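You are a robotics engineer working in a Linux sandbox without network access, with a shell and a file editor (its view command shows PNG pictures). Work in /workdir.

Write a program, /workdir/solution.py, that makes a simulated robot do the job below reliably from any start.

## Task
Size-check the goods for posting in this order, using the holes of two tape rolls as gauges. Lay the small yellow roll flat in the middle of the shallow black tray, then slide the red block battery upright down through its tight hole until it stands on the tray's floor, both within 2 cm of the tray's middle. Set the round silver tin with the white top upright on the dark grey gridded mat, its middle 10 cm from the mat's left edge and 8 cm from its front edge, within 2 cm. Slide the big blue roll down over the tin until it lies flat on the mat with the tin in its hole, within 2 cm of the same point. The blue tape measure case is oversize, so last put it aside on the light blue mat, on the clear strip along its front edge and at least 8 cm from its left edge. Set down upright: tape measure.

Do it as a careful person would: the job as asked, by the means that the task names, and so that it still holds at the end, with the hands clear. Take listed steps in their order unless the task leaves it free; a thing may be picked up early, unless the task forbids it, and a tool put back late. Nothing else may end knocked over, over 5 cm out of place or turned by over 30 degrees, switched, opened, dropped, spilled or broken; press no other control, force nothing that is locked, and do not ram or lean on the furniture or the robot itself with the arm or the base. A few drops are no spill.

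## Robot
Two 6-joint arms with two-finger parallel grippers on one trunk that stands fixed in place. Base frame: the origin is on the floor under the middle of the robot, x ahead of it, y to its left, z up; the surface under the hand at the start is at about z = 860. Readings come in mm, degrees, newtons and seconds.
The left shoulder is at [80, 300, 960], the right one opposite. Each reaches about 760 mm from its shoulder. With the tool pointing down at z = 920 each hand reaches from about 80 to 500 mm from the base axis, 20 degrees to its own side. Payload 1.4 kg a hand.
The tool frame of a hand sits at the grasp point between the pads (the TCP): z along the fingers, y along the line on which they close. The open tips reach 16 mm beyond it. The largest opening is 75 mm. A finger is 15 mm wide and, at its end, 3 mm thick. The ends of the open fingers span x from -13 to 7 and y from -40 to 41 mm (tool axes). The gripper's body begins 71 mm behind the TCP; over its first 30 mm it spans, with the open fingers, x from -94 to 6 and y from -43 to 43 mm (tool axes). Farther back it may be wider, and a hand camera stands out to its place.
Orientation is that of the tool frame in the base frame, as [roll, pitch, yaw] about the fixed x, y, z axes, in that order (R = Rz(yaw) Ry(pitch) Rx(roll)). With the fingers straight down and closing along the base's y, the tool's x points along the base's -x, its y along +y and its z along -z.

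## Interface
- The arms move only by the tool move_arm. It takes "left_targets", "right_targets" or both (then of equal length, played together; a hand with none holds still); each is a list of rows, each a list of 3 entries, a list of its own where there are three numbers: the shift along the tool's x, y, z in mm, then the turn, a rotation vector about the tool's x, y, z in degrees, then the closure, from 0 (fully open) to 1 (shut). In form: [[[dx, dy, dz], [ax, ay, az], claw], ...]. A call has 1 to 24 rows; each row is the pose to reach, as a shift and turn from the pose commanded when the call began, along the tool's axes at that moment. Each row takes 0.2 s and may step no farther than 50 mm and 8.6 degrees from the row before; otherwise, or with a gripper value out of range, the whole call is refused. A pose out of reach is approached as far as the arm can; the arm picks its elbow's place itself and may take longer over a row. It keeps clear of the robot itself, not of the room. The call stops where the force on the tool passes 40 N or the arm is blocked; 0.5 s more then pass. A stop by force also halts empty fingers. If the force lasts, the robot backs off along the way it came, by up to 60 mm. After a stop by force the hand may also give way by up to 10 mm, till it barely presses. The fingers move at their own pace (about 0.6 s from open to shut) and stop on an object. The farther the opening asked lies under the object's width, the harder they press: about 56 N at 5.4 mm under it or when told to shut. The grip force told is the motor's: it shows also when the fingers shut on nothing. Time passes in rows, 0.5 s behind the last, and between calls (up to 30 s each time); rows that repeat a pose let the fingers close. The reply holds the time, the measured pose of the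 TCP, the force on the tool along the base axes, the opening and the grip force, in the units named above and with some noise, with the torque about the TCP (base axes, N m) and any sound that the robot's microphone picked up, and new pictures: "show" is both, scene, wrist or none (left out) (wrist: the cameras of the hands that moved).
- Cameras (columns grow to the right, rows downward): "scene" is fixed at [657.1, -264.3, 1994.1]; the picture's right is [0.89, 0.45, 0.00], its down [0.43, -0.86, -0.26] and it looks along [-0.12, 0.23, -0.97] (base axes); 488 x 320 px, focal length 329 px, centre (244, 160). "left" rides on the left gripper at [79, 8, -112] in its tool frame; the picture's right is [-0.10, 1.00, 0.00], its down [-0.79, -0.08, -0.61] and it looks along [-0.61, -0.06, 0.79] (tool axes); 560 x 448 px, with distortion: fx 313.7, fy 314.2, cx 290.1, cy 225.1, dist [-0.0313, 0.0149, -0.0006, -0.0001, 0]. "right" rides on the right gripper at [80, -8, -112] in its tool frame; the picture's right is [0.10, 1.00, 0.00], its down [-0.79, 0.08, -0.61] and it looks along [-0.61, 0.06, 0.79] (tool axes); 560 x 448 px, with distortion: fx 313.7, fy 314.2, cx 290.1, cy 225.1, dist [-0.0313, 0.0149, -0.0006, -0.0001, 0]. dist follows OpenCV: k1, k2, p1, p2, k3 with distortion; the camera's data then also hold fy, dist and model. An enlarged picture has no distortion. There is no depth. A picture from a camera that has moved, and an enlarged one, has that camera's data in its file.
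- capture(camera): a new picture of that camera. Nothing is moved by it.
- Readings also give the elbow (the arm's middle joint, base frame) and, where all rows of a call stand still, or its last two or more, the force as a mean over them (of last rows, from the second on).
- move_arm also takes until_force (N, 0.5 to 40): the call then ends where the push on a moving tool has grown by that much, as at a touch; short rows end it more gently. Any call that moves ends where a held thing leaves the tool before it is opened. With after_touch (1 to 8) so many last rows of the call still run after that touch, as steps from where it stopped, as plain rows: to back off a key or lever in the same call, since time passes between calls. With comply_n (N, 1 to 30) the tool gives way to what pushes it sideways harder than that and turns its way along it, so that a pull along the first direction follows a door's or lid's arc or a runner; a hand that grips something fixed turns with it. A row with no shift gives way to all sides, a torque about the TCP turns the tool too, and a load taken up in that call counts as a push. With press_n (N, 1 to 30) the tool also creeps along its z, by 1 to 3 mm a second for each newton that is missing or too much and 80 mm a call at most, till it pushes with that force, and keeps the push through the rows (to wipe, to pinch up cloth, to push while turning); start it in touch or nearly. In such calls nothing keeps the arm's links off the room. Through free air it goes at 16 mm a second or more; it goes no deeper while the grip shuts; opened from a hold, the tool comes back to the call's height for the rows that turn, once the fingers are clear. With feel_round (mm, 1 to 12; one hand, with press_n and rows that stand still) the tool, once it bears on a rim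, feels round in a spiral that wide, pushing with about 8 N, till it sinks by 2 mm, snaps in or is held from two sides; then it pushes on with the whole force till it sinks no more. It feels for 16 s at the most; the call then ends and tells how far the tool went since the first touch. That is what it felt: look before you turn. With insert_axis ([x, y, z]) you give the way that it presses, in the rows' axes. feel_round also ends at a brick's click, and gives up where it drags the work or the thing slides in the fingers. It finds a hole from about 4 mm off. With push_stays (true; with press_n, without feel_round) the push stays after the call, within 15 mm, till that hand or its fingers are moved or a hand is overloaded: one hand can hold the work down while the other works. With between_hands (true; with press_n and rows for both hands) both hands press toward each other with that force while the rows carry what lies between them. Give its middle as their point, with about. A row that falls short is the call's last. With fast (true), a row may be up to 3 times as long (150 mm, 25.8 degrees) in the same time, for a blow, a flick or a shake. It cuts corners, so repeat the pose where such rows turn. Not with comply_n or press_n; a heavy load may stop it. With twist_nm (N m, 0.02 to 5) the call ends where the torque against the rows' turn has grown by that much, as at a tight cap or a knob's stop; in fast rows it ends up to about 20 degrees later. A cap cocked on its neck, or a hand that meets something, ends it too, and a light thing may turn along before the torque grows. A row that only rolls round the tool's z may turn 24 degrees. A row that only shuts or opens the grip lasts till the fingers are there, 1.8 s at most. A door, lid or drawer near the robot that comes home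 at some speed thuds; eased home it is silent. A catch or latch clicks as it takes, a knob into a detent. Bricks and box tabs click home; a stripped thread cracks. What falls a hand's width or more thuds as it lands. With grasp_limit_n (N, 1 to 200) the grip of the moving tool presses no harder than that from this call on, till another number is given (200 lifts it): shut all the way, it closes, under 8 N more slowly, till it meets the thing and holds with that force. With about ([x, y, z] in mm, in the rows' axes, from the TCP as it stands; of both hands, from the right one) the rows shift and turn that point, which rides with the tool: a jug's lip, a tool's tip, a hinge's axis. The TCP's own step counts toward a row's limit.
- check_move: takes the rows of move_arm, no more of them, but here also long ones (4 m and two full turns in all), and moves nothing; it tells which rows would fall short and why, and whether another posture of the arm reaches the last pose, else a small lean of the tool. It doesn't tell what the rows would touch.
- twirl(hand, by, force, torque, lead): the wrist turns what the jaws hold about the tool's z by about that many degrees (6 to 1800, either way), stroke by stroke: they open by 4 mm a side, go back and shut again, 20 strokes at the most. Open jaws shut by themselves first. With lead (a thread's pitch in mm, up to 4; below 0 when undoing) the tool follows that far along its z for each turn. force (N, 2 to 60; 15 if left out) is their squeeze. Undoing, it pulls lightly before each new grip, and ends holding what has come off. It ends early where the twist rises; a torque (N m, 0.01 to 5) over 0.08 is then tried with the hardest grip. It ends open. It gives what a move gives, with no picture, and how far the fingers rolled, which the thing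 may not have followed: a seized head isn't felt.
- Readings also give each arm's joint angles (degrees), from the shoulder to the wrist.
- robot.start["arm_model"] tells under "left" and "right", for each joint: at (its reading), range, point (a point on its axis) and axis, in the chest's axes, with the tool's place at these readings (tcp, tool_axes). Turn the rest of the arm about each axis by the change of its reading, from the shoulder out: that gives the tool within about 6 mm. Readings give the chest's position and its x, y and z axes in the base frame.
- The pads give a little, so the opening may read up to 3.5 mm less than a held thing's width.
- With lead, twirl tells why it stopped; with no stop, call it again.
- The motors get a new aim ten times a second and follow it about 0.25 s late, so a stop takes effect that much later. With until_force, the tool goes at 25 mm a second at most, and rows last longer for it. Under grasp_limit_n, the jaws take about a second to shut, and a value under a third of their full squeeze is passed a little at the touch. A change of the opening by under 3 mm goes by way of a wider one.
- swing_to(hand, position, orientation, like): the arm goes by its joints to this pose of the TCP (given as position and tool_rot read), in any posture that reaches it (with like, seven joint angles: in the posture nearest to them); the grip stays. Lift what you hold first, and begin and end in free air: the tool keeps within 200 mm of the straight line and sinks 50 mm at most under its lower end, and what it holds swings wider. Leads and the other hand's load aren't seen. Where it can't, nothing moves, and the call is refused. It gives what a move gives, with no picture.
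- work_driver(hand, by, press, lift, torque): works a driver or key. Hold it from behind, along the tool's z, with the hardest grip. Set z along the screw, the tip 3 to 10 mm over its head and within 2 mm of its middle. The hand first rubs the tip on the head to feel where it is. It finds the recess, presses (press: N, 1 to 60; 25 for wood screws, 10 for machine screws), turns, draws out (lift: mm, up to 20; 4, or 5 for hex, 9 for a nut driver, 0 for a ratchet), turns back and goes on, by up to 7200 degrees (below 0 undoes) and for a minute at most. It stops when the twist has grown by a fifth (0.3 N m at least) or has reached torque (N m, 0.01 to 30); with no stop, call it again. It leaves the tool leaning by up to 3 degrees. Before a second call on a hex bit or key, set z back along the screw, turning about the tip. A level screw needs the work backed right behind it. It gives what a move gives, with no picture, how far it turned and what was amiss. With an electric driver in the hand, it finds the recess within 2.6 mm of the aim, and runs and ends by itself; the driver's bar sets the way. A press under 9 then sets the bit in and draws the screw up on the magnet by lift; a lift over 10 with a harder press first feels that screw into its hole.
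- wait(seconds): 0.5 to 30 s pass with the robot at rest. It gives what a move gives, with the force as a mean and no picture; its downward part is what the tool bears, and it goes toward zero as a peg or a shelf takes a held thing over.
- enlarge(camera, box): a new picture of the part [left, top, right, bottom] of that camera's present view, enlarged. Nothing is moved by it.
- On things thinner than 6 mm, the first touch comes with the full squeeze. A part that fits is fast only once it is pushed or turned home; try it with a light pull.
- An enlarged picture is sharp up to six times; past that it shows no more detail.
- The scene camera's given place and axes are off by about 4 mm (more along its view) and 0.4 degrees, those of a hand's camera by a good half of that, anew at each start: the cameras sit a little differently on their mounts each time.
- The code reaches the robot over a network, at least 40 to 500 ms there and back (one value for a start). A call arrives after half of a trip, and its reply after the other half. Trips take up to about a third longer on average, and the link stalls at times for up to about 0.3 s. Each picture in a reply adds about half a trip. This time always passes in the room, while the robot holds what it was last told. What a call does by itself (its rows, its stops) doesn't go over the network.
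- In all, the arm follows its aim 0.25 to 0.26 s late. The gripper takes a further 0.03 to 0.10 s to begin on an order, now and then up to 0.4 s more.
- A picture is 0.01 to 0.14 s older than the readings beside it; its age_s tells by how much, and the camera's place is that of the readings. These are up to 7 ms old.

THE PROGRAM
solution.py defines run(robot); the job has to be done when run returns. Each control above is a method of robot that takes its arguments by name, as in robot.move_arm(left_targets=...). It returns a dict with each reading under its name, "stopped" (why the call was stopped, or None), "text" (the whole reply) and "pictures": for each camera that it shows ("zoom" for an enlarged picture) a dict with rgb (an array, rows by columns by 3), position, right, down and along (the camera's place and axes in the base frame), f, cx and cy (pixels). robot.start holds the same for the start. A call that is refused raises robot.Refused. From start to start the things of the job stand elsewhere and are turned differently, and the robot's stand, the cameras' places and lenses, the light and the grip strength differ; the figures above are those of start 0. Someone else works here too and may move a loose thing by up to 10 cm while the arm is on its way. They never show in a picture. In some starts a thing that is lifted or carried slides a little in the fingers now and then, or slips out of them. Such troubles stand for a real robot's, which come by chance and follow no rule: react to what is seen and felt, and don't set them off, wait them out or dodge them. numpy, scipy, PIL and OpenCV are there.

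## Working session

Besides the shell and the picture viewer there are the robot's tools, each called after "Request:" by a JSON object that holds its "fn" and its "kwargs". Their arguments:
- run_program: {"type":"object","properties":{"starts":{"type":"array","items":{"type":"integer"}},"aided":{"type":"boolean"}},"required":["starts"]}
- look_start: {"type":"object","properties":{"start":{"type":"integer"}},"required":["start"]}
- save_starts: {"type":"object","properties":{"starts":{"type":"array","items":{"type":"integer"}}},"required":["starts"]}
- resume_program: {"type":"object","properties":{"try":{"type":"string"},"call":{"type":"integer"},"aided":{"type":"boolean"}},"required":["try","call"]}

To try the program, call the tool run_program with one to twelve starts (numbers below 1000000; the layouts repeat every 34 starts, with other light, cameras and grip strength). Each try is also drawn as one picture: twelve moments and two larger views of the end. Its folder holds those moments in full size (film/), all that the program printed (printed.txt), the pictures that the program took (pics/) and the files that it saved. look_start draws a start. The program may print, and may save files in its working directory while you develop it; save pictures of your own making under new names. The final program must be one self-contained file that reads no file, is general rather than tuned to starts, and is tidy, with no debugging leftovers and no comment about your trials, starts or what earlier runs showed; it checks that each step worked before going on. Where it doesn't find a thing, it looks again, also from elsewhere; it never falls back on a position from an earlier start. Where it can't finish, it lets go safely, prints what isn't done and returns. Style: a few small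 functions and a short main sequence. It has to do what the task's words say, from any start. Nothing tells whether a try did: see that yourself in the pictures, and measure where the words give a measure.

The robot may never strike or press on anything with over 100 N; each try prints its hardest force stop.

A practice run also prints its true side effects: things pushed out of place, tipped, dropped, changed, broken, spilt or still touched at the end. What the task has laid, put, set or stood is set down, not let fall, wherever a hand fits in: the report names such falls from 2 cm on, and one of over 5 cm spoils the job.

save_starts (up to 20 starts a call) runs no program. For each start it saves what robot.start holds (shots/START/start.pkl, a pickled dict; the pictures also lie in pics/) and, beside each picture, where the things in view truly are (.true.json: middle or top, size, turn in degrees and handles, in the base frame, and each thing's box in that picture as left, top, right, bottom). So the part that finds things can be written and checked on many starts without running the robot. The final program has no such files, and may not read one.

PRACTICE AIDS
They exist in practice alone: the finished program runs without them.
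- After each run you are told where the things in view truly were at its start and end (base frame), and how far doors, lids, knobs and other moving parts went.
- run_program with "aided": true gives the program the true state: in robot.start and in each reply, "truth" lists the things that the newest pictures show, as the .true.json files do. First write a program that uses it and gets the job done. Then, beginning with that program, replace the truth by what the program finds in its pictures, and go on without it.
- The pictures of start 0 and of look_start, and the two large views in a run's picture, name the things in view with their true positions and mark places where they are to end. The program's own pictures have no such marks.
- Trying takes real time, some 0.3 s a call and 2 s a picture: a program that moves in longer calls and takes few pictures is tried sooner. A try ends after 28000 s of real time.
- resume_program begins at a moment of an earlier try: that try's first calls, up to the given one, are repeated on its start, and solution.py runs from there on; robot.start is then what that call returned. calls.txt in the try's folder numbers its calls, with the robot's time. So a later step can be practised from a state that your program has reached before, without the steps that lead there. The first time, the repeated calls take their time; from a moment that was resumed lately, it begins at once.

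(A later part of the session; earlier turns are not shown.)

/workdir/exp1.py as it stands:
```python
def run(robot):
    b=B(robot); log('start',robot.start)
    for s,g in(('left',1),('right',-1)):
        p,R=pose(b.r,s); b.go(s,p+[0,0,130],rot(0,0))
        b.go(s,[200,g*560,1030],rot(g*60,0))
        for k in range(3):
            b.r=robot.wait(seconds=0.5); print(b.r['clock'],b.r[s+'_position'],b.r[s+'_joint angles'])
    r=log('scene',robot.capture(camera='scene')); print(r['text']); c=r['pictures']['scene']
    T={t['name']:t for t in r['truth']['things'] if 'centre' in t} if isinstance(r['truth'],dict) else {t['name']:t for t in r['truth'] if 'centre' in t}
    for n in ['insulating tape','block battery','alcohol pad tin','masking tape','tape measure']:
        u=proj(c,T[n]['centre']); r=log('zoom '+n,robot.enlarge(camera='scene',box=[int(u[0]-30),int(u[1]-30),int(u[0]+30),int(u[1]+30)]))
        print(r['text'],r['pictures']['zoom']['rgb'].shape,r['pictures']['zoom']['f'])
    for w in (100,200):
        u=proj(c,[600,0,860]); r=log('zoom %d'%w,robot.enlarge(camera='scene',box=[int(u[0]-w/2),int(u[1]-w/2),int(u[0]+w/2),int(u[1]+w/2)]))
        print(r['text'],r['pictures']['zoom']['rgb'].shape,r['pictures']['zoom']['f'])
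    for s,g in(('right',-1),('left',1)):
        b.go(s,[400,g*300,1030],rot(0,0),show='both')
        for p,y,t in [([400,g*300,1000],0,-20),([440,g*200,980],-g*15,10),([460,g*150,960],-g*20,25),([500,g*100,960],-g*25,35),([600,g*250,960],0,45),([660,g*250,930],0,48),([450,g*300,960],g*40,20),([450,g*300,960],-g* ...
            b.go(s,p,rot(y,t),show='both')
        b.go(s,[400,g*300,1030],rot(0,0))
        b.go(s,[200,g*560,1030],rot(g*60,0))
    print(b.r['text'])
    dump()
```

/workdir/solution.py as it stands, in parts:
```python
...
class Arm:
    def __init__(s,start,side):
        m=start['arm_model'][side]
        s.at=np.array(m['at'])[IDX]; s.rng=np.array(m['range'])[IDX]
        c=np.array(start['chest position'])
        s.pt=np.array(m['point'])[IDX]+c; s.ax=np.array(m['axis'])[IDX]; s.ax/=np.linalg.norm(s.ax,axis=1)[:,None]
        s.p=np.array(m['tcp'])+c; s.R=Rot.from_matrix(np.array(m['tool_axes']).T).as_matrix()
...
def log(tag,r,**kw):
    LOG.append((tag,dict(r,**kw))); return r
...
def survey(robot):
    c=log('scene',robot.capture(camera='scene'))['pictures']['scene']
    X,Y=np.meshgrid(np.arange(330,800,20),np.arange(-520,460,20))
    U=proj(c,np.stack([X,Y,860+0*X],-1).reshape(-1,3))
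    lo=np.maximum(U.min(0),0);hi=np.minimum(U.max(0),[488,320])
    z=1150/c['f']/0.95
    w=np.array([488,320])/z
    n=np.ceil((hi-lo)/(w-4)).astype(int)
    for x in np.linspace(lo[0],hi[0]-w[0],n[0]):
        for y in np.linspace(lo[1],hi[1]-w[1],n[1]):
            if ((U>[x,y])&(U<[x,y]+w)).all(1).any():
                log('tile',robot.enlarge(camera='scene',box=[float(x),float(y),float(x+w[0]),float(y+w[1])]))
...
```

View /workdir/v/a.png

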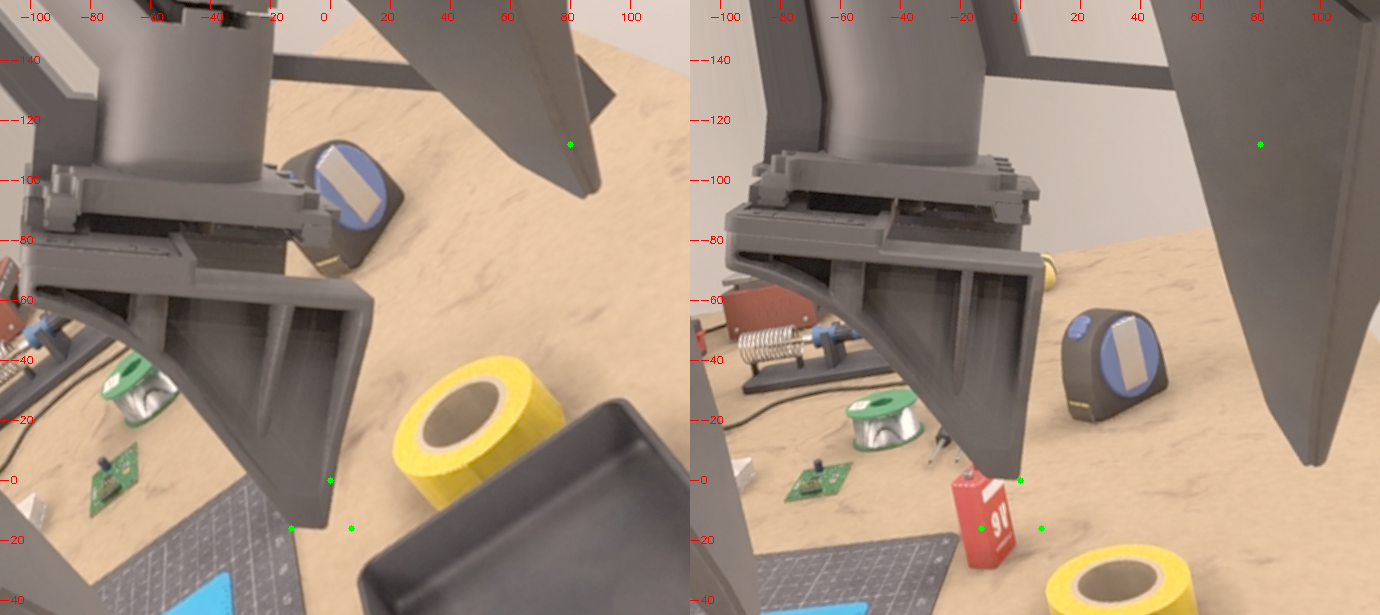

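```bash
cd /workdir
mkdir -p src; cat > src/a_geom.py <<'E'
"""Gauges a battery and a tin with two tape rolls and puts the oversize tape measure aside.

The scene camera gives a top view of the bench. Hand pictures are matched to that view to get the
true pose of a hand, and the outlines of the things are fitted in both. Units are mm and degrees.
"""
import copy

import cv2
import numpy as np
from scipy import ndimage
from scipy.spatial.transform import Rotation

BENCH, TRAY_FLOOR, GREY_MAT, BLUE_MAT = 860.0, 863.0, 862.0, 864.0
NEAR, FAR, RIGHT, LEFT = 260, 860, -620, 560
WOOD = np.array([170.0, 135.0, 88.0])
UP = np.array([0.0, 0.0, 1.0])


class Trouble(Exception):
    """A step went otherwise than planned."""


# ---------------------------------------------------------------- geometry

def turn(vector):
    return cv2.Rodrigues(np.radians(np.asarray(vector, float)))[0]


def turn_of(R):
    return Rotation.from_matrix(R).as_rotvec(degrees=True)


def wrap(angle, period=360):
    return (angle + period / 2) % period - period / 2


def bearing(v):
    return np.degrees(np.arctan2(v[1], v[0]))


def apart(a, b):
    return np.hypot(a[0] - b[0], a[1] - b[1])


def aim(heading, tilt):
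    """Tool axes with level jaws, the fingers leaning from straight down toward the heading."""
    return turn(heading * UP) @ turn([0, -tilt, 0]) @ np.diag([-1.0, 1.0, -1.0])


def angles_of(R):
    heading = bearing(R[:, 1]) - 90
    finger = turn(-heading * UP) @ R[:, 2]
    return heading, np.degrees(np.arctan2(finger[0], -finger[2]))


def prism(length, width, radius, heights):
    """Corner points of an upright block with rounded edges; a cylinder at the largest radius."""
    a = np.radians(np.arange(0, 360, 7.5) + 3.75)
    x = np.sign(np.cos(a)) * (length / 2 - radius) + radius * np.cos(a)
    y = np.sign(np.sin(a)) * (width / 2 - radius) + radius * np.sin(a)
    return np.vstack([np.column_stack([x, y, np.full_like(x, z)]) for z in heights])


def case_points():
    a = np.radians(np.arange(0, 181, 10))
    side = [*zip(33 * np.cos(a), 33.5 + 33 * np.sin(a)), (-34, 1), (34, 1)]
    return np.array([[x, y, z] for x, z in side for y in (-15, 15)])


def finger_points(opening, side):
    """Corners of a finger in the tool frame."""
    corners = [(7, 16, 3), (-8, 16, 3), (-50, -37, 20), (7, -60, 28), (-60, -60, 28)]
    return np.array([[x, side * (opening / 2 + t), z] for x, z, thick in corners for t in (0, thick)])


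def hand_points(opening):
    """Points on the edges of the fingers, the gripper's body and its camera, in the tool frame."""
    edges = [np.linspace(f[i], f[j], 14) for f in (finger_points(opening, 1), finger_points(opening, -1))
             for i, j in ((0, 6), (1, 7), (2, 4), (3, 5), (1, 3))]
    body = [[x, y, z] for x in (-94, -45, 7) for y in np.linspace(-60, 60, 7) for z in (-57, -100)]
    box = np.array([[a, b, c] for a in (-14, 0, 14) for b in (-22, -7, 7, 22) for c in (-28, -14, 0)])
    camera = box @ turn([0, -37.7, 0]).T + [80, 0, -112]
    return np.vstack([*edges, body, camera])


class Camera:
    """A picture with its place, axes and lens."""

    def __init__(self, shot):
        self.rgb = shot["rgb"].astype(np.float32)
        self.p = np.array(shot["position"], float)
        self.R = Rotation.from_matrix(np.column_stack([shot["right"], shot["down"], shot["along"]])).as_matrix()
        self.f = np.array([shot["f"], shot.get("fy", shot["f"])])
        self.centre = np.array([shot["cx"], shot["cy"]]) - 0.5
        self.k = np.array(shot.get("dist", [0, 0]))
        self.free = np.ones(self.rgb.shape[:2], bool)

    def placed(self, p, R):
        other = copy.copy(self)
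        other.p, other.R = p, R
        return other

    def bulge(self, u):
        r2 = np.minimum((u ** 2).sum(-1, keepdims=True), 2)
        return 1 + self.k[0] * r2 + self.k[1] * r2 ** 2

    def project(self, points):
        d = (points - self.p) @ self.R
        u = d[..., :2] / np.maximum(d[..., 2:], 5)
        return u * self.bulge(u) * self.f + self.centre

    def rays(self, pixels):
        u = seen = (pixels - self.centre) / self.f
        for _ in range(3):
            u = seen / self.bulge(u)
        return np.concatenate([u, np.ones_like(u[..., :1])], -1) @ self.R.T

    def on_level(self, rays, z):
        return self.p + rays * (z - self.p[2]) / np.minimum(rays[..., 2:], -0.01)

    def pixels(self):
        rows, columns = self.free.shape
        return np.dstack(np.meshgrid(np.arange(columns), np.arange(rows))).astype(float)

    def covered(self, points, grow=0):
        """The pixels that a convex body takes up."""
        mask = np.zeros(self.free.shape, np.uint8)
        cv2.fillConvexPoly(mask, cv2.convexHull(np.round(self.project(points)).astype(np.int32)), 1)
        return grown(mask, grow)


def grown(mask, by):
    """A mask widened by so many pixels, or narrowed for a negative number."""
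    disc = cv2.getStructuringElement(cv2.MORPH_ELLIPSE, (2 * abs(int(by)) + 1,) * 2)
    return (cv2.dilate if by > 0 else cv2.erode)(mask.astype(np.uint8), disc) > 0


def sample(image, pixels, mode=cv2.INTER_LINEAR):
    return cv2.remap(image.astype(np.float32), pixels.astype(np.float32), None, mode)


E
cat > src/b_see.py <<'E'
# ---------------------------------------------------------------- things and their outlines

def colours(rgb):
    """For each kind of surface, how much each pixel of a white-balanced picture looks like it."""
    r, g, b = np.moveaxis(cv2.GaussianBlur(rgb, (0, 0), 0.7) + 4, -1, 0)
    rg, gb, br = (r - g) / (r + g), (g - b) / (g + b), (b - r) / (b + r)

    def over(value, low, high):
        return np.clip((value - low) / (high - low), 0, 1)

    azure = over(-rg, 0.28, 0.42) * over(b, 60, 110)
    cool = over(br, -0.24, -0.12)
    return {"red": over(rg, 0.2, 0.42),
            "yellow": over(gb, 0.3, 0.52) * over(rg, -0.02, 0.03) * over(-rg, -0.3, -0.22),
            "blue": over(br, 0.1, 0.28) * (1 - azure),
            "white": cool * over(np.minimum(r, b), 105, 160),
            "dark": cool * over(-g, -135, -100) * (1 - azure),
            "azure": azure,
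            "wood": (1 - cool) * over(-gb, -0.45, -0.33) * over(-rg, -0.28, -0.2) * over(rg, 0, 0.04)}


class Thing:
    """A thing's shape and the pose of the middle of its foot, as last seen."""

    def __init__(self, name, colour, body, face=None, hole=0, is_round=True):
        self.name, self.colour, self.body, self.hole, self.is_round = name, colour, body, hole, is_round
        self.face = body if face is None else face
        self.size = np.ptp(body, axis=0)
        self.p, self.R = None, np.eye(3)

    def points(self):
        return self.body @ self.R.T + self.p


def outline(camera, points, p, R):
    """Evenly spread points of a convex shape that lie on its outline, and the outward directions there."""
    pixels = camera.project(points @ R.T + p)
    a = cv2.convexHull(pixels.astype(np.float32), returnPoints=False)[:, 0]
    b = np.roll(a, -1)
    sides = pixels[b] - pixels[a]
    lengths = np.linalg.norm(sides, axis=1) + 1e-9
    ends = np.cumsum(lengths)
    along = (np.arange(120) + 0.5) / 120 * ends[-1]
    i = np.searchsorted(ends, along)
    rest = ((ends[i] - along) / lengths[i])[:, None]
    return points[a[i]] * rest + points[b[i]] * (1 - rest), sides[i, ::-1] * [1, -1] / lengths[i, None]


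def edges_near(camera, image, pixels, normals, reach):
    """How far along each normal the colour ends, whether it does, and whether that place is in view."""
    steps = np.arange(-reach - 3, reach + 4)
    lines = pixels[:, None] + normals[:, None] * steps[:, None]
    free = ndimage.minimum_filter1d(sample(camera.free, lines), 7, axis=1)[:, 3:-3] > 0.99
    drop = ndimage.correlate1d(sample(image, lines), [0.2, 0.35, 0.45, 0, -0.45, -0.35, -0.2], axis=1)[:, 3:-3] * free
    steps = steps[3:-3]
    best = np.argmax(drop * (1 - 0.4 * np.abs(steps) / reach), axis=1)
    peak = drop[np.arange(len(best)), best]
    weights = np.clip(drop - 0.5 * peak[:, None], 0, 1) * (np.abs(steps - steps[best, None]) <= 3) + 1e-9
    return (weights * steps).sum(1) / weights.sum(1), peak > 0.3, free[:, reach]


def fit_outline(camera, image, points, p, R, spread, reaches=(10, 6, 3, 2, 2), axes=np.eye(3)):
    """Moves a shape onto the edges of its colour; spread tells how far it may shift and turn along the axes.

    Returns the pose and the share of the visible outline that lies on such edges.
    """
    scale = camera.f[0] / np.linalg.norm(p - camera.p)
    spread = np.append(spread, 0.5)
    x = np.zeros(7)

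    def pose(x):
        return p + axes @ (x * spread)[:3], turn(axes @ (x * spread)[3:6]) @ R

    def project(x, local):
        at, Rx = pose(x)
        return camera.project(local @ Rx.T + at)

    for reach in reaches:
        local, normals = outline(camera, points, *pose(x))
        pixels = project(x, local)
        off, found, visible = edges_near(camera, image, pixels, normals, int(reach * scale) + 2)
        if (found & visible).sum() < 20:
            return p, R, 0.0
        J = np.column_stack([((project(x + e, local) - pixels) * normals).sum(1) * 100 for e in np.eye(7)[:6] / 100]
                            + [np.full(len(off), spread[6])])
        off, step = off - x[6] * spread[6], np.zeros(7)
        for soft in (reach, reach / 2, reach / 4):
            weights = (found & visible) / (1 + ((off - J @ step) / (soft * scale)) ** 2) ** 2 / 4
            step = np.linalg.solve(J.T * weights @ J + np.eye(7), J.T * weights @ off - x)
        x += step
    miss = np.abs(off - J @ step)[visible] / (0.5 + 0.015 * np.ptp(points, axis=0).max()) / max(scale, 1.5)
    return *pose(x), float(np.sum(found[visible] / (1 + miss ** 4)) / max(visible.sum(), 50))


def blobs(camera, image, thing, level):
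    """Places on a level where a patch of the thing's colour and about its size is seen."""
    _, _, stats, middles = cv2.connectedComponentsWithStats(grown((image > 0.5) & camera.free, -1).astype(np.uint8))
    for area, middle in zip(stats[1:, cv2.CC_STAT_AREA], middles[1:]):
        p = camera.on_level(camera.rays(middle), level + thing.face[:, 2].mean())
        p[2] = level
        if area > 80 and 0.2 < area / (camera.covered(thing.face + p).sum() + 1) < 2.2:
            yield p


def find(camera, thing, level_at, within=np.inf):
    """Looks for a standing thing, where it last was and else wherever its colour shows; notes its pose."""
    image = colours(camera.rgb)[thing.colour]
    spread = [15, 15, 0, 0, 0, 0 if thing.is_round else 20]

    def fitted(p, R):
        for _ in range(2):
            p, R, score = fit_outline(camera, image, thing.face, np.append(p[:2], level_at(p)), R, spread)
        inside = camera.covered(thing.face @ R.T + p) & camera.free
        return score * min(1, image[inside].sum() / (0.4 * inside.sum() + 1)), p, R

    fits = [] if thing.p is None else [fitted(thing.p, turn(bearing(thing.R[:, 0]) * UP))]
    if not fits or fits[0][0] < 0.8:
        fits += [fitted(p, turn(yaw * UP)) for p in blobs(camera, image, thing, BENCH)
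                 if thing.p is None or apart(p, thing.p) < within
                 for yaw in ([0] if thing.is_round else range(0, 180, 45))]
    score, p, R = max(fits, key=lambda fit: fit[0], default=(0, None, None))
    trace("find", thing.name, score, p, R, camera, thing)
    if score > 0.6:
        thing.p, thing.R = p, R
    return score > 0.6


# ---------------------------------------------------------------- the bench from above

def top_view(robot, box=(NEAR + 60, FAR - 60, RIGHT + 90, LEFT - 90)):
    """Joins enlarged scene pictures of a part of the bench into a top view with a pixel per mm."""
    scene = Camera(robot.capture(camera="scene")["pictures"]["scene"])
    x, y, z = scene.p
    view = Camera({"rgb": np.zeros((FAR - NEAR, LEFT - RIGHT, 3)), "position": scene.p, "right": [0, -1, 0],
                   "down": [-1, 0, 0], "along": [0, 0, -1], "f": z - BENCH, "cx": LEFT - y, "cy": FAR - x})
    ground = view.on_level(view.rays(view.pixels()), BENCH)
    wanted = scene.project(ground[((ground[..., :2] > box[::2]) & (ground[..., :2] < box[1::2])).all(-1)])
    full = np.array(scene.free.shape[::-1])
    low, high = np.clip(wanted.min(0), 0, full), np.clip(wanted.max(0), 0, full)
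    tile = full * min(scene.f[0] / (z - BENCH) * 0.92, 0.5)
    counts = np.maximum(np.ceil((high - low - 4) / (tile - 4)), 1).astype(int)
    starts = [np.linspace(a, b - t, n) if n > 1 else [(a + b - t) / 2] for a, b, t, n in zip(low, high, tile, counts)]
    corners = [np.clip([u, v], 0, full - tile - 0.01) for u in starts[0] for v in starts[1]]
    cameras = [Camera(robot.enlarge(camera="scene", box=[*c.tolist(), *(c + tile).tolist()])["pictures"]["zoom"])
               for c in corners if ((wanted > c) & (wanted < c + tile)).all(1).any()]
    total = np.zeros(view.free.shape)
    for camera in [scene] + cameras:
        pixels = camera.project(ground)
        border = np.minimum(pixels, np.array(camera.free.shape[::-1]) - 1 - pixels).min(-1)
        weight = np.clip(border, 0, 8) * (1e-4 if camera is scene else 1)
        view.rgb += sample(camera.rgb, pixels) * weight[..., None]
        total += weight
    view.rgb /= np.maximum(total, 1e-9)[..., None]
    view.free = total > 0
    return view


def front_corners(view, mask, level):
    """The front left and front right corners of a mat, and its directions to the back and to the right."""
    count, labels, stats, _ = cv2.connectedComponentsWithStats(grown(grown(mask, -7), 7).astype(np.uint8))
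    if count < 2 or stats[1:, cv2.CC_STAT_AREA].max() < 15000:
        raise Trouble("a mat is not in view")
    mat = labels == 1 + np.argmax(stats[1:, cv2.CC_STAT_AREA])
    columns = np.flatnonzero(mat.any(0))
    front = len(mat) - 0.5 - np.argmax(mat[::-1, columns], axis=0)
    half = len(columns) // 2
    slope = np.median((front[-half:] - front[:half]) / (columns[-half:] - columns[:half]))
    offset = np.median(front - slope * columns)
    rows = np.flatnonzero(mat.any(1))[-110:-25]
    sides = np.argmax(mat[rows], axis=1) - 0.5, mat.shape[1] - 0.5 - np.argmax(mat[rows, ::-1], axis=1)
    ends = [np.median(side + slope * (rows - offset - slope * side)) for side in sides]
    left, right = (view.on_level(view.rays(np.array([u, offset + slope * u])), level) for u in ends)
    across = (right - left) / apart(left, right)
    return left, right, np.cross(UP, across), across


class Bench:
    """The first top view with its mats and clutter, and the things of the job."""

    def __init__(self, robot):
        self.robot = robot
        self.tray = Thing("tray", "dark", prism(150, 110, 8, (0, 22)), is_round=False)
        self.yellow = Thing("yellow roll", "yellow", prism(62, 62, 31, (0, 19)), hole=34.5)
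        self.battery = Thing("battery", "red", prism(26.5, 17.5, 2, (0, 45.5)), is_round=False)
        self.tin = Thing("tin", "white", prism(60, 60, 30, (0, 23)), prism(55.5, 55.5, 27.75, (23,)))
        self.blue = Thing("blue roll", "blue", prism(112, 112, 56, (0, 25)), hole=76)
        self.case = Thing("tape measure", "dark", case_points(), is_round=False)
        self.things = [self.tray, self.yellow, self.battery, self.tin, self.blue, self.case]
        self.view = view = top_view(robot)
        ground = view.on_level(view.rays(view.pixels()), BENCH)
        self.gain = (WOOD / np.median(view.rgb[view.free & (np.abs(ground[..., 0] - 460) < 90)], axis=0)).astype(np.float32)
        view.rgb *= self.gain
        kinds = {name: image > 0.5 for name, image in colours(view.rgb).items()}
        grey = colours(cv2.medianBlur(view.rgb, 5))["dark"] > 0.5
        self.blue_mat = front_corners(view, grown(grown(kinds["azure"], 2), -2), BLUE_MAT)
        ahead = (ground - self.blue_mat[0]) @ self.blue_mat[2]
        self.grey_mat = front_corners(view, grown(grown(grey | kinds["azure"], 2), -2) & (ahead > -60), GREY_MAT)
        on_grey, on_blue = (view.covered(np.array([a, b, a + 450 * back, b + 450 * back]))
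                            for a, b, back, _ in (self.grey_mat, self.blue_mat))
        self.levels = np.select([on_blue, on_grey], [BLUE_MAT, GREY_MAT], BENCH)
        plain = np.select([on_blue, on_grey], [kinds["azure"], grey], kinds["wood"])
        plain = grown(grown(plain, 3), -3) & view.free
        self.clutter = ~plain & (ahead > -130)
        self.flat = grown(plain, -3)
        for thing in self.things:
            if find(view, thing, self.level_at):
                self.flat &= ~view.covered(thing.points(), 5)
                self.clutter &= ~view.covered(thing.points(), 12)
        self.clutter = grown(grown(self.clutter, -1), 1) * np.where(on_blue, 55.0, 20.0)

    def cell(self, points):
        """The top view's row and column under each point."""
        rows = np.clip(FAR - points[..., 0], 0, FAR - NEAR - 1).astype(int)
        return rows, np.clip(LEFT - points[..., 1], 0, LEFT - RIGHT - 1).astype(int)

    def level_at(self, p):
        tray = self.tray
        if tray.p is not None and (np.abs((p - tray.p) @ tray.R)[:2] < tray.size[:2] / 2).all():
            return TRAY_FLOOR
        return self.levels[self.cell(p)]

    def look_for(self, *things):
        """Finds things with the scene camera, first around the first one's last place, then on the whole bench."""
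        last = things[0].p
        for box in ([] if last is None else [[(last[0] - 90, last[0] + 90, last[1] - 90, last[1] + 90)]]) + [[]]:
            view = top_view(self.robot, *box)
            view.rgb *= self.gain
            missing = [thing.name for thing in things if not find(view, thing, self.level_at)]
            if not missing:
                return
        raise Trouble("not seen: " + ", ".join(missing))


# ---------------------------------------------------------------- where a hand's camera truly is

def texture(rgb, mask):
    """The fine pattern of a picture, free of its lighting."""
    grey, mask = np.log(rgb.mean(-1) + 12), mask.astype(np.float32)
    fine, coarse = (cv2.GaussianBlur(grey * mask, (0, 0), s) / (cv2.GaussianBlur(mask, (0, 0), s) + 1e-4) for s in (1.3, 6))
    detail = (fine - coarse) * mask
    return detail / (np.abs(detail) + 0.04)


def expected_picture(camera, bench):
    """The flat parts of the bench as this camera should see them: colours, mask and 3-D points."""
    rays = camera.rays(camera.pixels())
    points = camera.on_level(rays, bench.levels[bench.cell(camera.on_level(rays, GREY_MAT))][..., None])
    pixels = bench.view.project(points)
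    flat = (sample(bench.flat, pixels) > 0.99) & (rays[..., 2] < -0.17 * np.linalg.norm(rays, axis=-1))
    return sample(bench.view.rgb, pixels), flat, points


def match_patches(camera, bench, reach, stride, half=18):
    """Bench points, and the pixels at which the picture shows their surroundings."""
    expected, flat, points = expected_picture(camera, bench)
    wanted, seen = texture(expected, flat), np.pad(texture(camera.rgb, camera.free), reach)
    usable = cv2.blur((flat & camera.free).astype(np.float32), (2 * half + 1,) * 2) > 0.8
    pairs = []
    for v in range(half, flat.shape[0] - half, stride):
        for u in range(half, flat.shape[1] - half, stride):
            if not usable[v, u]:
                continue
            window = seen[v - half:v + half + 1 + 2 * reach, u - half:u + half + 1 + 2 * reach]
            c = cv2.matchTemplate(window, wanted[v - half:v + half + 1, u - half:u + half + 1], cv2.TM_CCOEFF_NORMED)
            _, top, _, (a, b) = cv2.minMaxLoc(c)
            if top > 0.5 and 0 < min(a, b) and max(a, b) < 2 * reach:
                du, dv = ((hi - lo) / 2 / (2 * top - hi - lo + 1e-6) for lo, hi in (c[b, a - 1:a + 2:2], c[b - 1:b + 2:2, a]))
                pairs.append([*points[v, u], u + a + du - reach, v + b + dv - reach])
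    return np.reshape(pairs, (-1, 5))


def locate(camera, bench, spread, reach):
    """The camera moved to where its picture fits the bench, or None."""
    random = np.random.default_rng(0)
    prior = np.diag(1 / np.repeat(spread, 3) ** 2)
    x = np.zeros(6)

    def moved(x):
        return camera.placed(camera.p + x[:3], turn(x[3:]) @ camera.R)

    for reach, stride in ((reach, 20), (8, 14), (4, 14)):
        pairs = match_patches(moved(x), bench, reach, stride)
        if len(pairs) < 12:
            return None

        def misses(x):
            return moved(x).project(pairs[:, :3]) - pairs[:, 3:]

        miss = misses(x)
        J = np.dstack([misses(x + e) - miss for e in np.eye(6) / 10]) * 10
        trios = [random.choice(len(pairs), 3, replace=False) for _ in range(300)]
        guesses = [np.linalg.solve(np.einsum("nai,naj", J[i], J[i]) + prior, -np.einsum("nai,na", J[i], miss[i]) - prior @ x)
                   for i in trios]
        x = x + max(guesses, key=lambda g: np.exp(-((miss + J @ g) ** 2).sum(1) / 12).sum() - (x + g) @ prior @ (x + g) / 4)
        for soft in (3, 3, 2, 2, 1, 1, 1):
            miss = misses(x)
            weighted = J / (1 + (miss ** 2).sum(1) / soft ** 2)[:, None, None] ** 2
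            x = x - np.linalg.solve(np.einsum("nai,naj", weighted, J) + prior, np.einsum("nai,na", weighted, miss) + prior @ x)
    agreeing = (np.linalg.norm(misses(x), axis=1) < 1.5).sum()
    trace("locate", agreeing, len(pairs), x)
    return moved(x) if agreeing >= max(20, 0.35 * len(pairs)) else None


E
cat > t1.py <<'E'
import pickle,time,sys
exec(open('src/a_geom.py').read()+open('src/b_see.py').read())
np.set_printoptions(suppress=True,precision=1,linewidth=170)
def trace(*a):
    if a[0]=='find': print('   ',a[1],'%.2f'%a[2],a[3],None if a[4] is None else round(bearing(a[4][:,0])))
class Fake:
    def __init__(s,L): s.sc=[r for t,r in L if t=='scene'][0]; s.tiles=[r for t,r in L if t=='tile']; s.i=0
    def capture(s,**k): return s.sc
    def enlarge(s,**k): s.i+=1; return s.tiles[s.i%len(s.tiles)]
V=[]
for st in (0,5,6):
    L=pickle.load(open(f'runs/005_start{st}/log.pkl','rb')); t0=time.time()
    b=Bench(Fake(L)); print(st,time.time()-t0,b.robot.i,b.grey_mat[:2],b.blue_mat[:2])
    im=np.clip(b.view.rgb,0,255).astype(np.uint8)[:,:,::-1].copy()
    im[~b.flat]=im[~b.flat]//2+np.uint8([0,60,0]); im[b.clutter>0,2]=255
    V.append(im)
cv2.imwrite('v/a.png',cv2.resize(np.vstack(V),None,fx=.6,fy=.6,interpolation=cv2.INTER_AREA))
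E
python3 t1.py
```

```text
    tray 1.00 [528.3  -2.8 860. ] 90
    yellow roll 1.00 [ 561.7 -143.1  860. ] 0
    battery 0.87 [ 457.1 -334.9  860. ] 90
    tin 0.99 [547.  361.5 860. ] 0
    blue roll 1.00 [530.2 175.2 860. ] 0
    tape measure 0.72 [ 541.5 -390.4  860. ] 111
0 2.0321686267852783 8 (array([618.1, 370.9, 862. ]), array([ 618.1, -230.1,  862. ])) (array([647.4, 177.5, 864. ]), array([ 651.4, -160.2,  864. ]))
    tray 1.00 [476.  -7. 860.] 90
    yellow roll 1.00 [ 527.8 -155.8  860. ] 0
    battery 0.87 [ 437.1 -138.2  860. ] 113
    tin 1.00 [479.8 351.4 860. ] 0
    blue roll 1.00 [501.3 199.7 860. ] 0
    tape measure 0.66 [ 487.9 -371.1  860. ] 111
5 2.183647871017456 8 (array([567., 368., 862.]), array([ 565.1, -234.9,  862. ])) (array([595. , 173.6, 864. ]), array([ 599. , -165.7,  864. ]))
    tray 1.00 [484.  -11.4 860. ] 90
    yellow roll 1.00 [ 483.2 -157.8  860. ] 0
    battery 0.97 [ 426.  -250.3  860. ] -6
    tin 0.99 [531.7 352.2 860. ] 0
    blue roll 1.00 [491.9 162.9 860. ] 0
    tape measure 0.52 [ 511.2 -381.4  860. ] 126
6 2.30739688873291 9 (array([577.1, 362. , 862. ]), array([ 572.6, -237.9,  862. ])) (array([601.7, 168.9, 864. ]), array([ 607.7, -169.1,  864. ]))
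```

View /workdir/v/a.png

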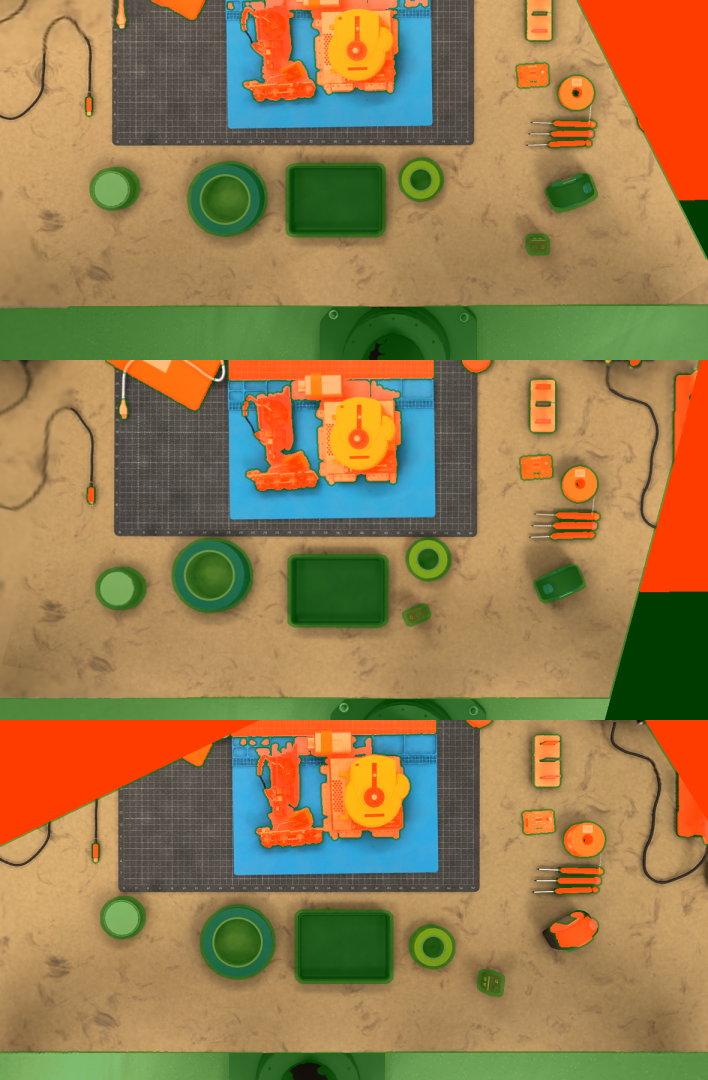

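```bash
cd /workdir; cat > t2.py <<'E'
import pickle,time,sys
exec(open('t1.py').read().split('V=[]')[0])
def trace(*a): pass
out=[]
for st,yaw,ks in ((0,-71,(0,7)),(5,113,(8,)),(6,-57,(0,))):
    L=pickle.load(open(f'runs/005_start{st}/log.pkl','rb'))
    b=Bench(Fake(L))
    T={t['name']:t for t in L[0][1]['truth'] if 'centre' in t}
    p=np.array(T['tape measure']['centre'])+(b.yellow.p+b.battery.p)/2-(np.array(T['insulating tape']['centre'])+T['block battery']['centre'])/2; p[2]=860
    R=turn(yaw*UP)
    W=[r for t,r in L[1:] if r.get('side')=='right' and 'right' in r.get('pictures',{})]
    for k in ks:
        r=W[k]; c=Camera(r['pictures']['right']); c.free[180:]=False
        c=locate(c,b,(10,3),48)
        sg=np.sign((c.p-p)@R[:,1])
        X,Z=np.meshgrid(np.arange(-45,45,.25),np.arange(80,-10,-.25))
        im=sample(c.rgb,c.project(np.dstack([X,0*X+sg*14,Z])@R.T+p))
        im=(255*(im/255.)**.6).astype('uint8')[:,:,::-1].copy()
        for x in range(-40,45,10):
            for z in range(0,80,10): cv2.circle(im,((x+45)*4,(80-z)*4),1,(0,0,255) if x and z else (0,255,0),-1)
        out.append(im)
cv2.imwrite('v/a.png',np.hstack(out))
E
python3 t2.py
```

```text
(no output)
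```

View /workdir/v/a.png

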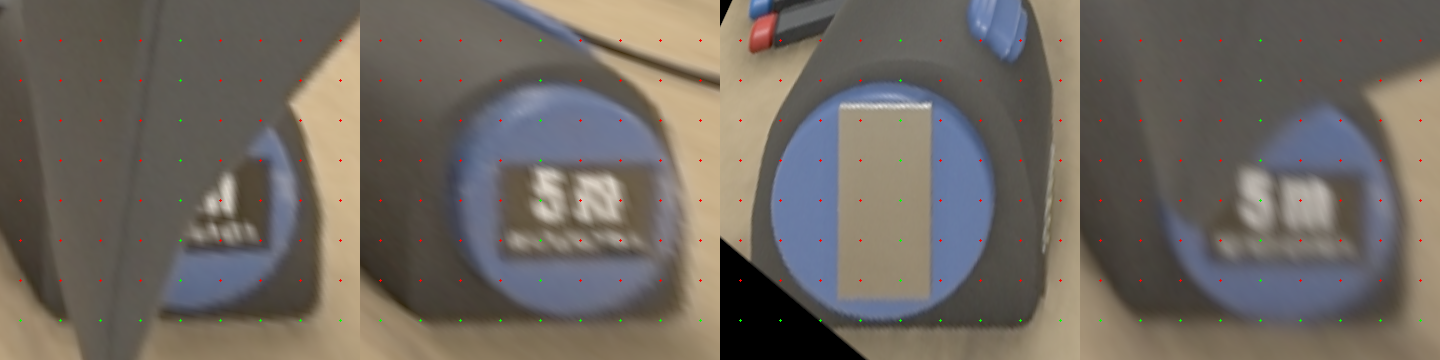

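```bash
cd /workdir; cat > t3.py <<'E'
import pickle,time,sys
exec(open('t1.py').read().split('V=[]')[0])
def trace(*a): pass
from scipy.optimize import least_squares
views=[]
for st,yaw in ((0,-71),(5,113),(6,-57)):
    L=pickle.load(open(f'runs/005_start{st}/log.pkl','rb'))
    b=Bench(Fake(L))
    T={t['name']:t for t in L[0][1]['truth'] if 'centre' in t}
    p=np.array(T['tape measure']['centre'])+(b.yellow.p+b.battery.p)/2-(np.array(T['insulating tape']['centre'])+T['block battery']['centre'])/2; p[2]=860
    R=turn(yaw*UP)
    views.append((b.view,colours(b.view.rgb)['dark'],p,R))
    for r in [r for t,r in L[1:] if r.get('side')=='right' and 'right' in r.get('pictures',{})]:
        c=Camera(r['pictures']['right']); pp=np.array(r['right_position']); RR=Rotation.from_euler('xyz',r['right_tool_rot'],degrees=True).as_matrix()
        for sg in(1,-1): c.free&=~c.covered(finger_points(75,sg)@RR.T+pp,9)
        c.free[330:]=False
        c=locate(c,b,(10,3),48)
        if c is None: print('nofix'); continue
        e,f,_=expected_picture(c,b); m=f&c.free
        c.rgb*=np.median(e[m]/(c.rgb[m]+1),axis=0)
        if (c.covered(b.case.body@R.T+p)&c.free).sum()>2500: views.append((c,colours(c.rgb)['dark'],p,R))
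print(len(views))
def model(x):
    a,h1,H,w1,w2,e,w3=x
    t=np.radians(np.arange(0,181,10))
    side=[*zip(a*np.sign(np.cos(t))*np.abs(np.cos(t))**e,h1+(H-h1)*np.sin(t)),(-a,0),(a,0)]
    t=np.radians(np.arange(0,360,20))
    return np.array([[x,y,z] for x,z in side for y in(-w1,w1)]+[[x,y,z] for x,z in zip(26*np.cos(t),30+26*np.sin(t)) for y in(-w2,w2)])
def ev(x,show=False):
    M=model(x); S=[];V=[]
    for c,im,p,R in views:
        p2,R2,s=fit_outline(c,im,M,p,R,[15,15,0,0,0,20]); S.append(s)
        if show:
            print('%.2f'%s,(p2-p)@R,'%.1f'%turn_of(R2@R.T)[2],end=' | ')
            U=c.project(outline(c,M,p2,R2)[0]@R2.T+p2); o=np.clip(c.rgb,0,255).astype(np.uint8)[:,:,::-1].copy()
            sc=200/np.ptp(U,axis=0).max()/1.2; A=np.array([[sc,0,100-sc*U[:,0].mean()],[0,sc,100-sc*U[:,1].mean()]])
            o=cv2.warpAffine(o,A,(200,200))
            for u in U@A[:,:2].T+A[:,2]: cv2.circle(o,tuple(np.round(u).astype(int)),1,(0,255,0),-1)
            V.append(o)
    if show:
        V=(V+[V[0]*0]*14)[:14]; cv2.imwrite('v/a.png',np.vstack([np.hstack(V[:7]),np.hstack(V[7:])]))
    return np.mean(S)
x=np.array([35,22,65,15,17,1,0.]); best=ev(x)
for it in range(4):
    for i,d in enumerate([1,5,1.5,1,1,.15]):
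        for sg in(1,-1):
            y=x.copy(); y[i]+=sg*d*(1 if it<2 else .5); v=ev(y)
            if v>best: best,x=v,y; break
print(x.round(2).tolist(),best); ev(x,True)
E
python3 t3.py
```

```text
18
[34.0, 24.5, 64.25, 14.5, 19.5, 1.15, 0.0] 0.5511571881663565
0.81 [ 0.5 -1.1  0. ] 2.0 | 0.41 [5.2 3.9 0. ] 2.4 | 0.56 [6.5 3.1 0. ] 1.5 | 0.47 [1.6 2.9 0. ] 0.9 | 0.58 [1.6 6.9 0. ] -4.2 | 0.90 [-1.5  0.9  0. ] 0.5 | 0.74 [-4.  -2.3  0. ] -0.1 | 0.52 [-5.4 -1.6  0. ] -0.9 | 0.56 [-6.5 -1.2  0. ] 1.6 | 0.47 [-2.9 -2.3  0. ] 1.7 | 0.72 [-1.7 -2.1  0. ] 0.8 | 0.42 [-3.8 -2.8  0. ] 3.5 | 0.62 [ 1.6 -2.   0. ] -0.4 | 0.38 [3.8 1.6 0. ] -3.0 | 0.54 [5.9 1.2 0. ] -2.5 | 0.54 [2.1 2.3 0. ] -1.8 | 0.68 [1.9 3.6 0. ] 0.3 | 0.00 [0. 0. 0.] 0.0 | 
```

View /workdir/v/a.png

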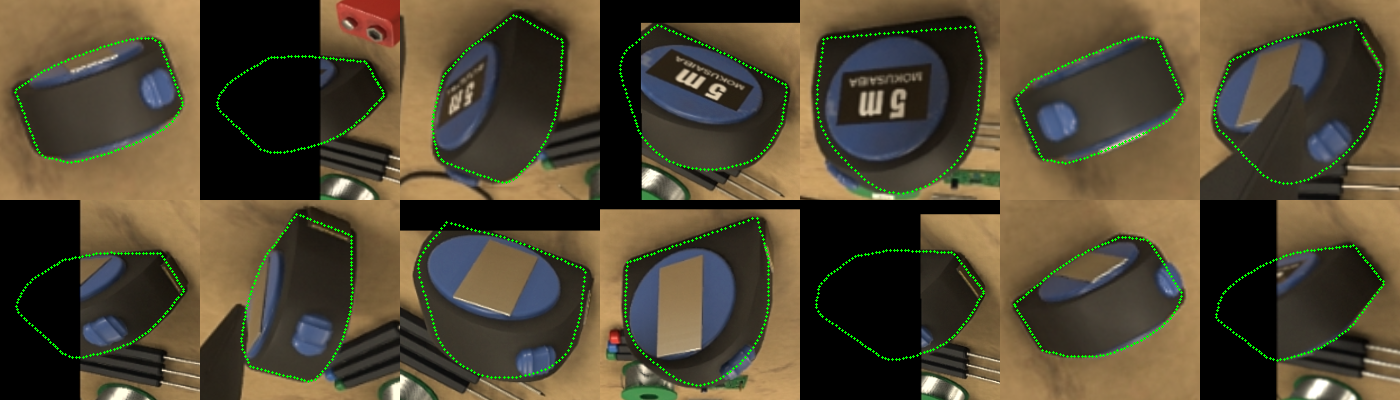

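```bash
cd /workdir; cat > t4.py <<'E'
exec(open('t3.py').read().split('x=np.array([35')[0])
views=[v for v in views if (v[0].covered(case_points()@v[3].T+v[2])&v[0].free).sum()>2000]
def model(x):
    a,h1,H,w1,w2,e,w3=x[:7]
    t=np.radians(np.arange(0,181,10))
    side=[*zip(w3*np.sign(np.cos(t))*np.abs(np.cos(t))**e,h1+(H-h1)*np.sin(t)),(-a,0),(a,0)]
    t=np.radians(np.arange(0,360,20))
    return np.array([[x,y,z] for x,z in side for y in(-w1,w1)]+[[x,y,z] for x,z in zip(26*np.cos(t),30+26*np.sin(t)) for y in(-w2,w2)])+[x[7],x[8],0]
x=np.array([35,25,66,16,18,1,35.,0,0])
for it in range(3):
    E=[]
    for c,im,p,R in views:
        l,n=outline(c,model(x),p,R); U=c.project(l@R.T+p); sc=c.f[0]/np.linalg.norm(p-c.p)
        off,f,v=edges_near(c,im,U,n,int(7*sc)); k=f&v
        E.append(((U+n*off[:,None])[k],n[k],sc))
    def res(x):
        M=model(x)
        return np.concatenate([((U*n).sum(1)-(c.project(M@R.T+p)@n.T).max(0))/sc for (U,n,sc),(c,im,p,R) in zip(E,views)])
    r=least_squares(res,x,loss='cauchy',f_scale=1.,diff_step=None); x=r.x; print(x.round(2).tolist(),np.median(np.abs(r.fun)))
x[7:]=0
print(ev(x,True))
E
python3 t4.py
```

```text
18
[30.13, 22.99, 66.71, 12.4, 16.72, 0.69, 34.19, -0.17, 0.01] 1.356831050275124
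[28.19, 14.04, 67.78, 10.73, 17.52, 0.53, 34.8, -0.22, 0.21] 1.185585234937657
[27.88, 12.04, 68.26, 10.32, 18.48, 0.52, 35.09, -0.39, 0.03] 1.1649896003251745
0.79 [ 0.2 -1.5  0. ] 3.3 | 0.00 [0. 0. 0.] 0.0 | 0.60 [4.  1.5 0. ] -0.1 | 0.56 [-0.3  1.8  0. ] 6.3 | 0.60 [0.1 2.4 0. ] -4.5 | 0.93 [-0.9  0.   0. ] 0.7 | 0.73 [-2.8 -0.8  0. ] -7.3 | 0.46 [-0.5 -0.1  0. ] 0.4 | 0.48 [8.4 0.8 0. ] 13.9 | 0.60 [-0.8 -0.7  0. ] -0.6 | 0.60 [-1.1  0.1  0. ] -2.8 | 0.42 [ 2.6 -1.4  0. ] 10.3 | 0.69 [ 1.4 -2.   0. ] 4.8 | 0.34 [0.7 0.6 0. ] -4.2 | 0.56 [-0.   0.1  0. ] -2.9 | 0.53 [1.2 0.8 0. ] -0.4 | 0.56 [0.1 1.5 0. ] 4.9 | 0.00 [0. 0. 0.] 0.0 | 0.5257263032049817
```

```bash
cd /workdir; cat > t5.py <<'E'
exec(open('t3.py').read().split('def model')[0])
views=[v for v in views if (v[0].covered(case_points()@v[3].T+v[2])&v[0].free).sum()>2000]
V=[[],[],[]]
for c,im,p,R in [views[i] for i in (0,2,4,5,8,10,14)]:
    M=case_points(); U=c.project(outline(c,M,p,R)[0]@R.T+p)
    sc=200/np.ptp(U,axis=0).max()/1.4; A=np.array([[sc,0,100-sc*U[:,0].mean()],[0,sc,100-sc*U[:,1].mean()]])
    r,g,b_=np.moveaxis(cv2.GaussianBlur(c.rgb,(0,0),.7)+4,-1,0)
    for k,o in enumerate([np.dstack([im*255]*3),cv2.applyColorMap(np.clip(g*255/160,0,255).astype(np.uint8),cv2.COLORMAP_JET),cv2.applyColorMap(np.clip(((b_-r)/(b_+r)+.5)*400,0,255).astype(np.uint8),cv2.COLORMAP_JET)]):
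        o=cv2.warpAffine(o.astype(np.uint8),A,(200,200))
        for u in (U@A[:,:2].T+A[:,2])[::2]: cv2.circle(o,tuple(np.round(u).astype(int)),1,(255,0,255),-1)
        V[k].append(o)
cv2.imwrite('v/a.png',np.vstack([np.hstack(v) for v in V]))
E
python3 t5.py
```

```text
18
```

View /workdir/v/a.png

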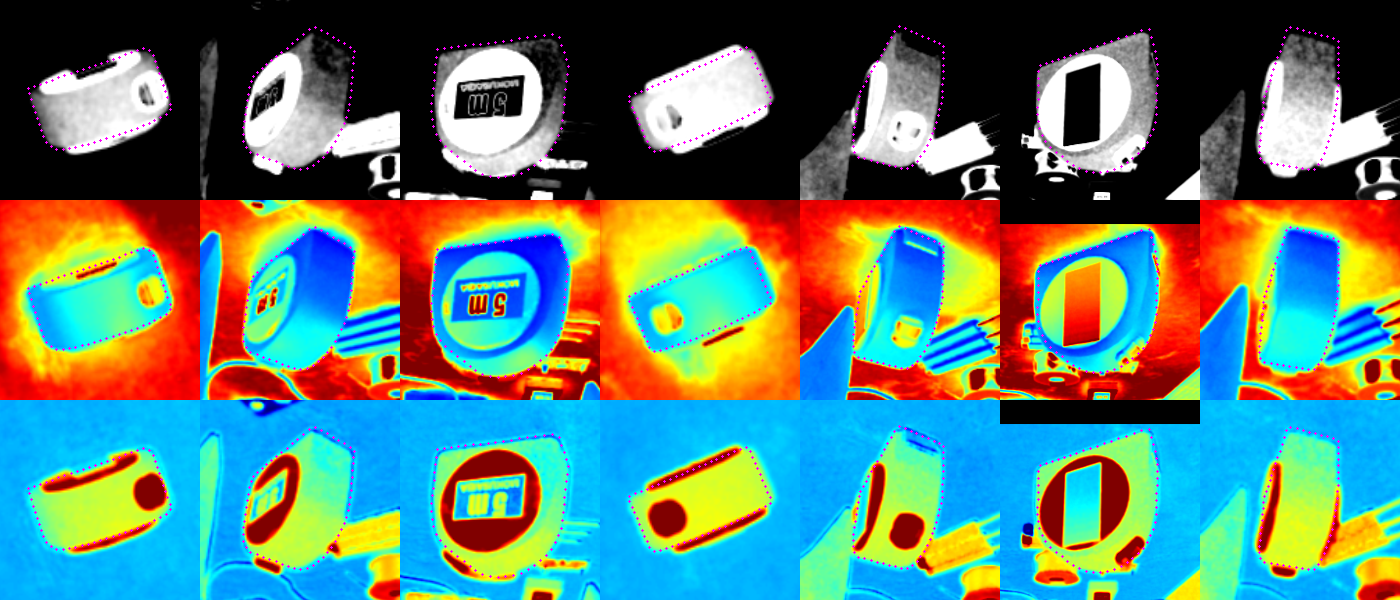

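```bash
cd /workdir; python3 - <<'E'
s=open('src/b_see.py').read()
s=s.replace('''"dark": cool * over(-g, -135, -100) * (1 - azure),''','''"dark": np.maximum(over(br, -0.29, -0.19) * over(-g, -135, -100), over(-g, -60, -38)) * (1 - azure),''')
open('src/b_see.py','w').write(s)
E
python3 t4.py
```

```text
18
[34.15, 23.47, 66.38, 14.4, 17.77, 0.75, 34.16, 0.19, 0.13] 0.7578564257164552
[34.24, 23.71, 66.56, 14.43, 18.05, 0.75, 34.25, 0.22, 0.14] 0.648892269447037
[34.23, 23.74, 66.58, 14.42, 18.15, 0.75, 34.27, 0.22, 0.15] 0.6756647759444534
0.77 [ 0.3 -2.   0. ] 3.1 | 0.80 [-0.4  0.6  0. ] 2.0 | 0.80 [-0.   0.2  0. ] 0.1 | 0.69 [0.  0.1 0. ] 0.4 | 0.87 [-0.1 -0.1  0. ] 1.3 | 0.88 [-1.6 -0.5  0. ] 1.0 | 0.91 [-0.8  0.   0. ] -0.3 | 0.75 [0.6 0.4 0. ] -0.3 | 0.79 [0.7 0.9 0. ] -1.0 | 0.68 [-1.9 -0.5  0. ] 1.7 | 0.77 [-0.9 -0.1  0. ] 0.2 | 0.74 [ 0.5 -0.2  0. ] 2.1 | 0.80 [ 0.6 -0.4  0. ] -0.2 | 0.66 [ 0.4 -0.4  0. ] -2.6 | 0.64 [ 1.2 -0.6  0. ] -2.2 | 0.74 [0.7 0.1 0. ] -0.8 | 0.79 [0.8 0.1 0. ] -0.4 | 0.66 [1.  0.1 0. ] -1.3 | 0.7630260650807617
```

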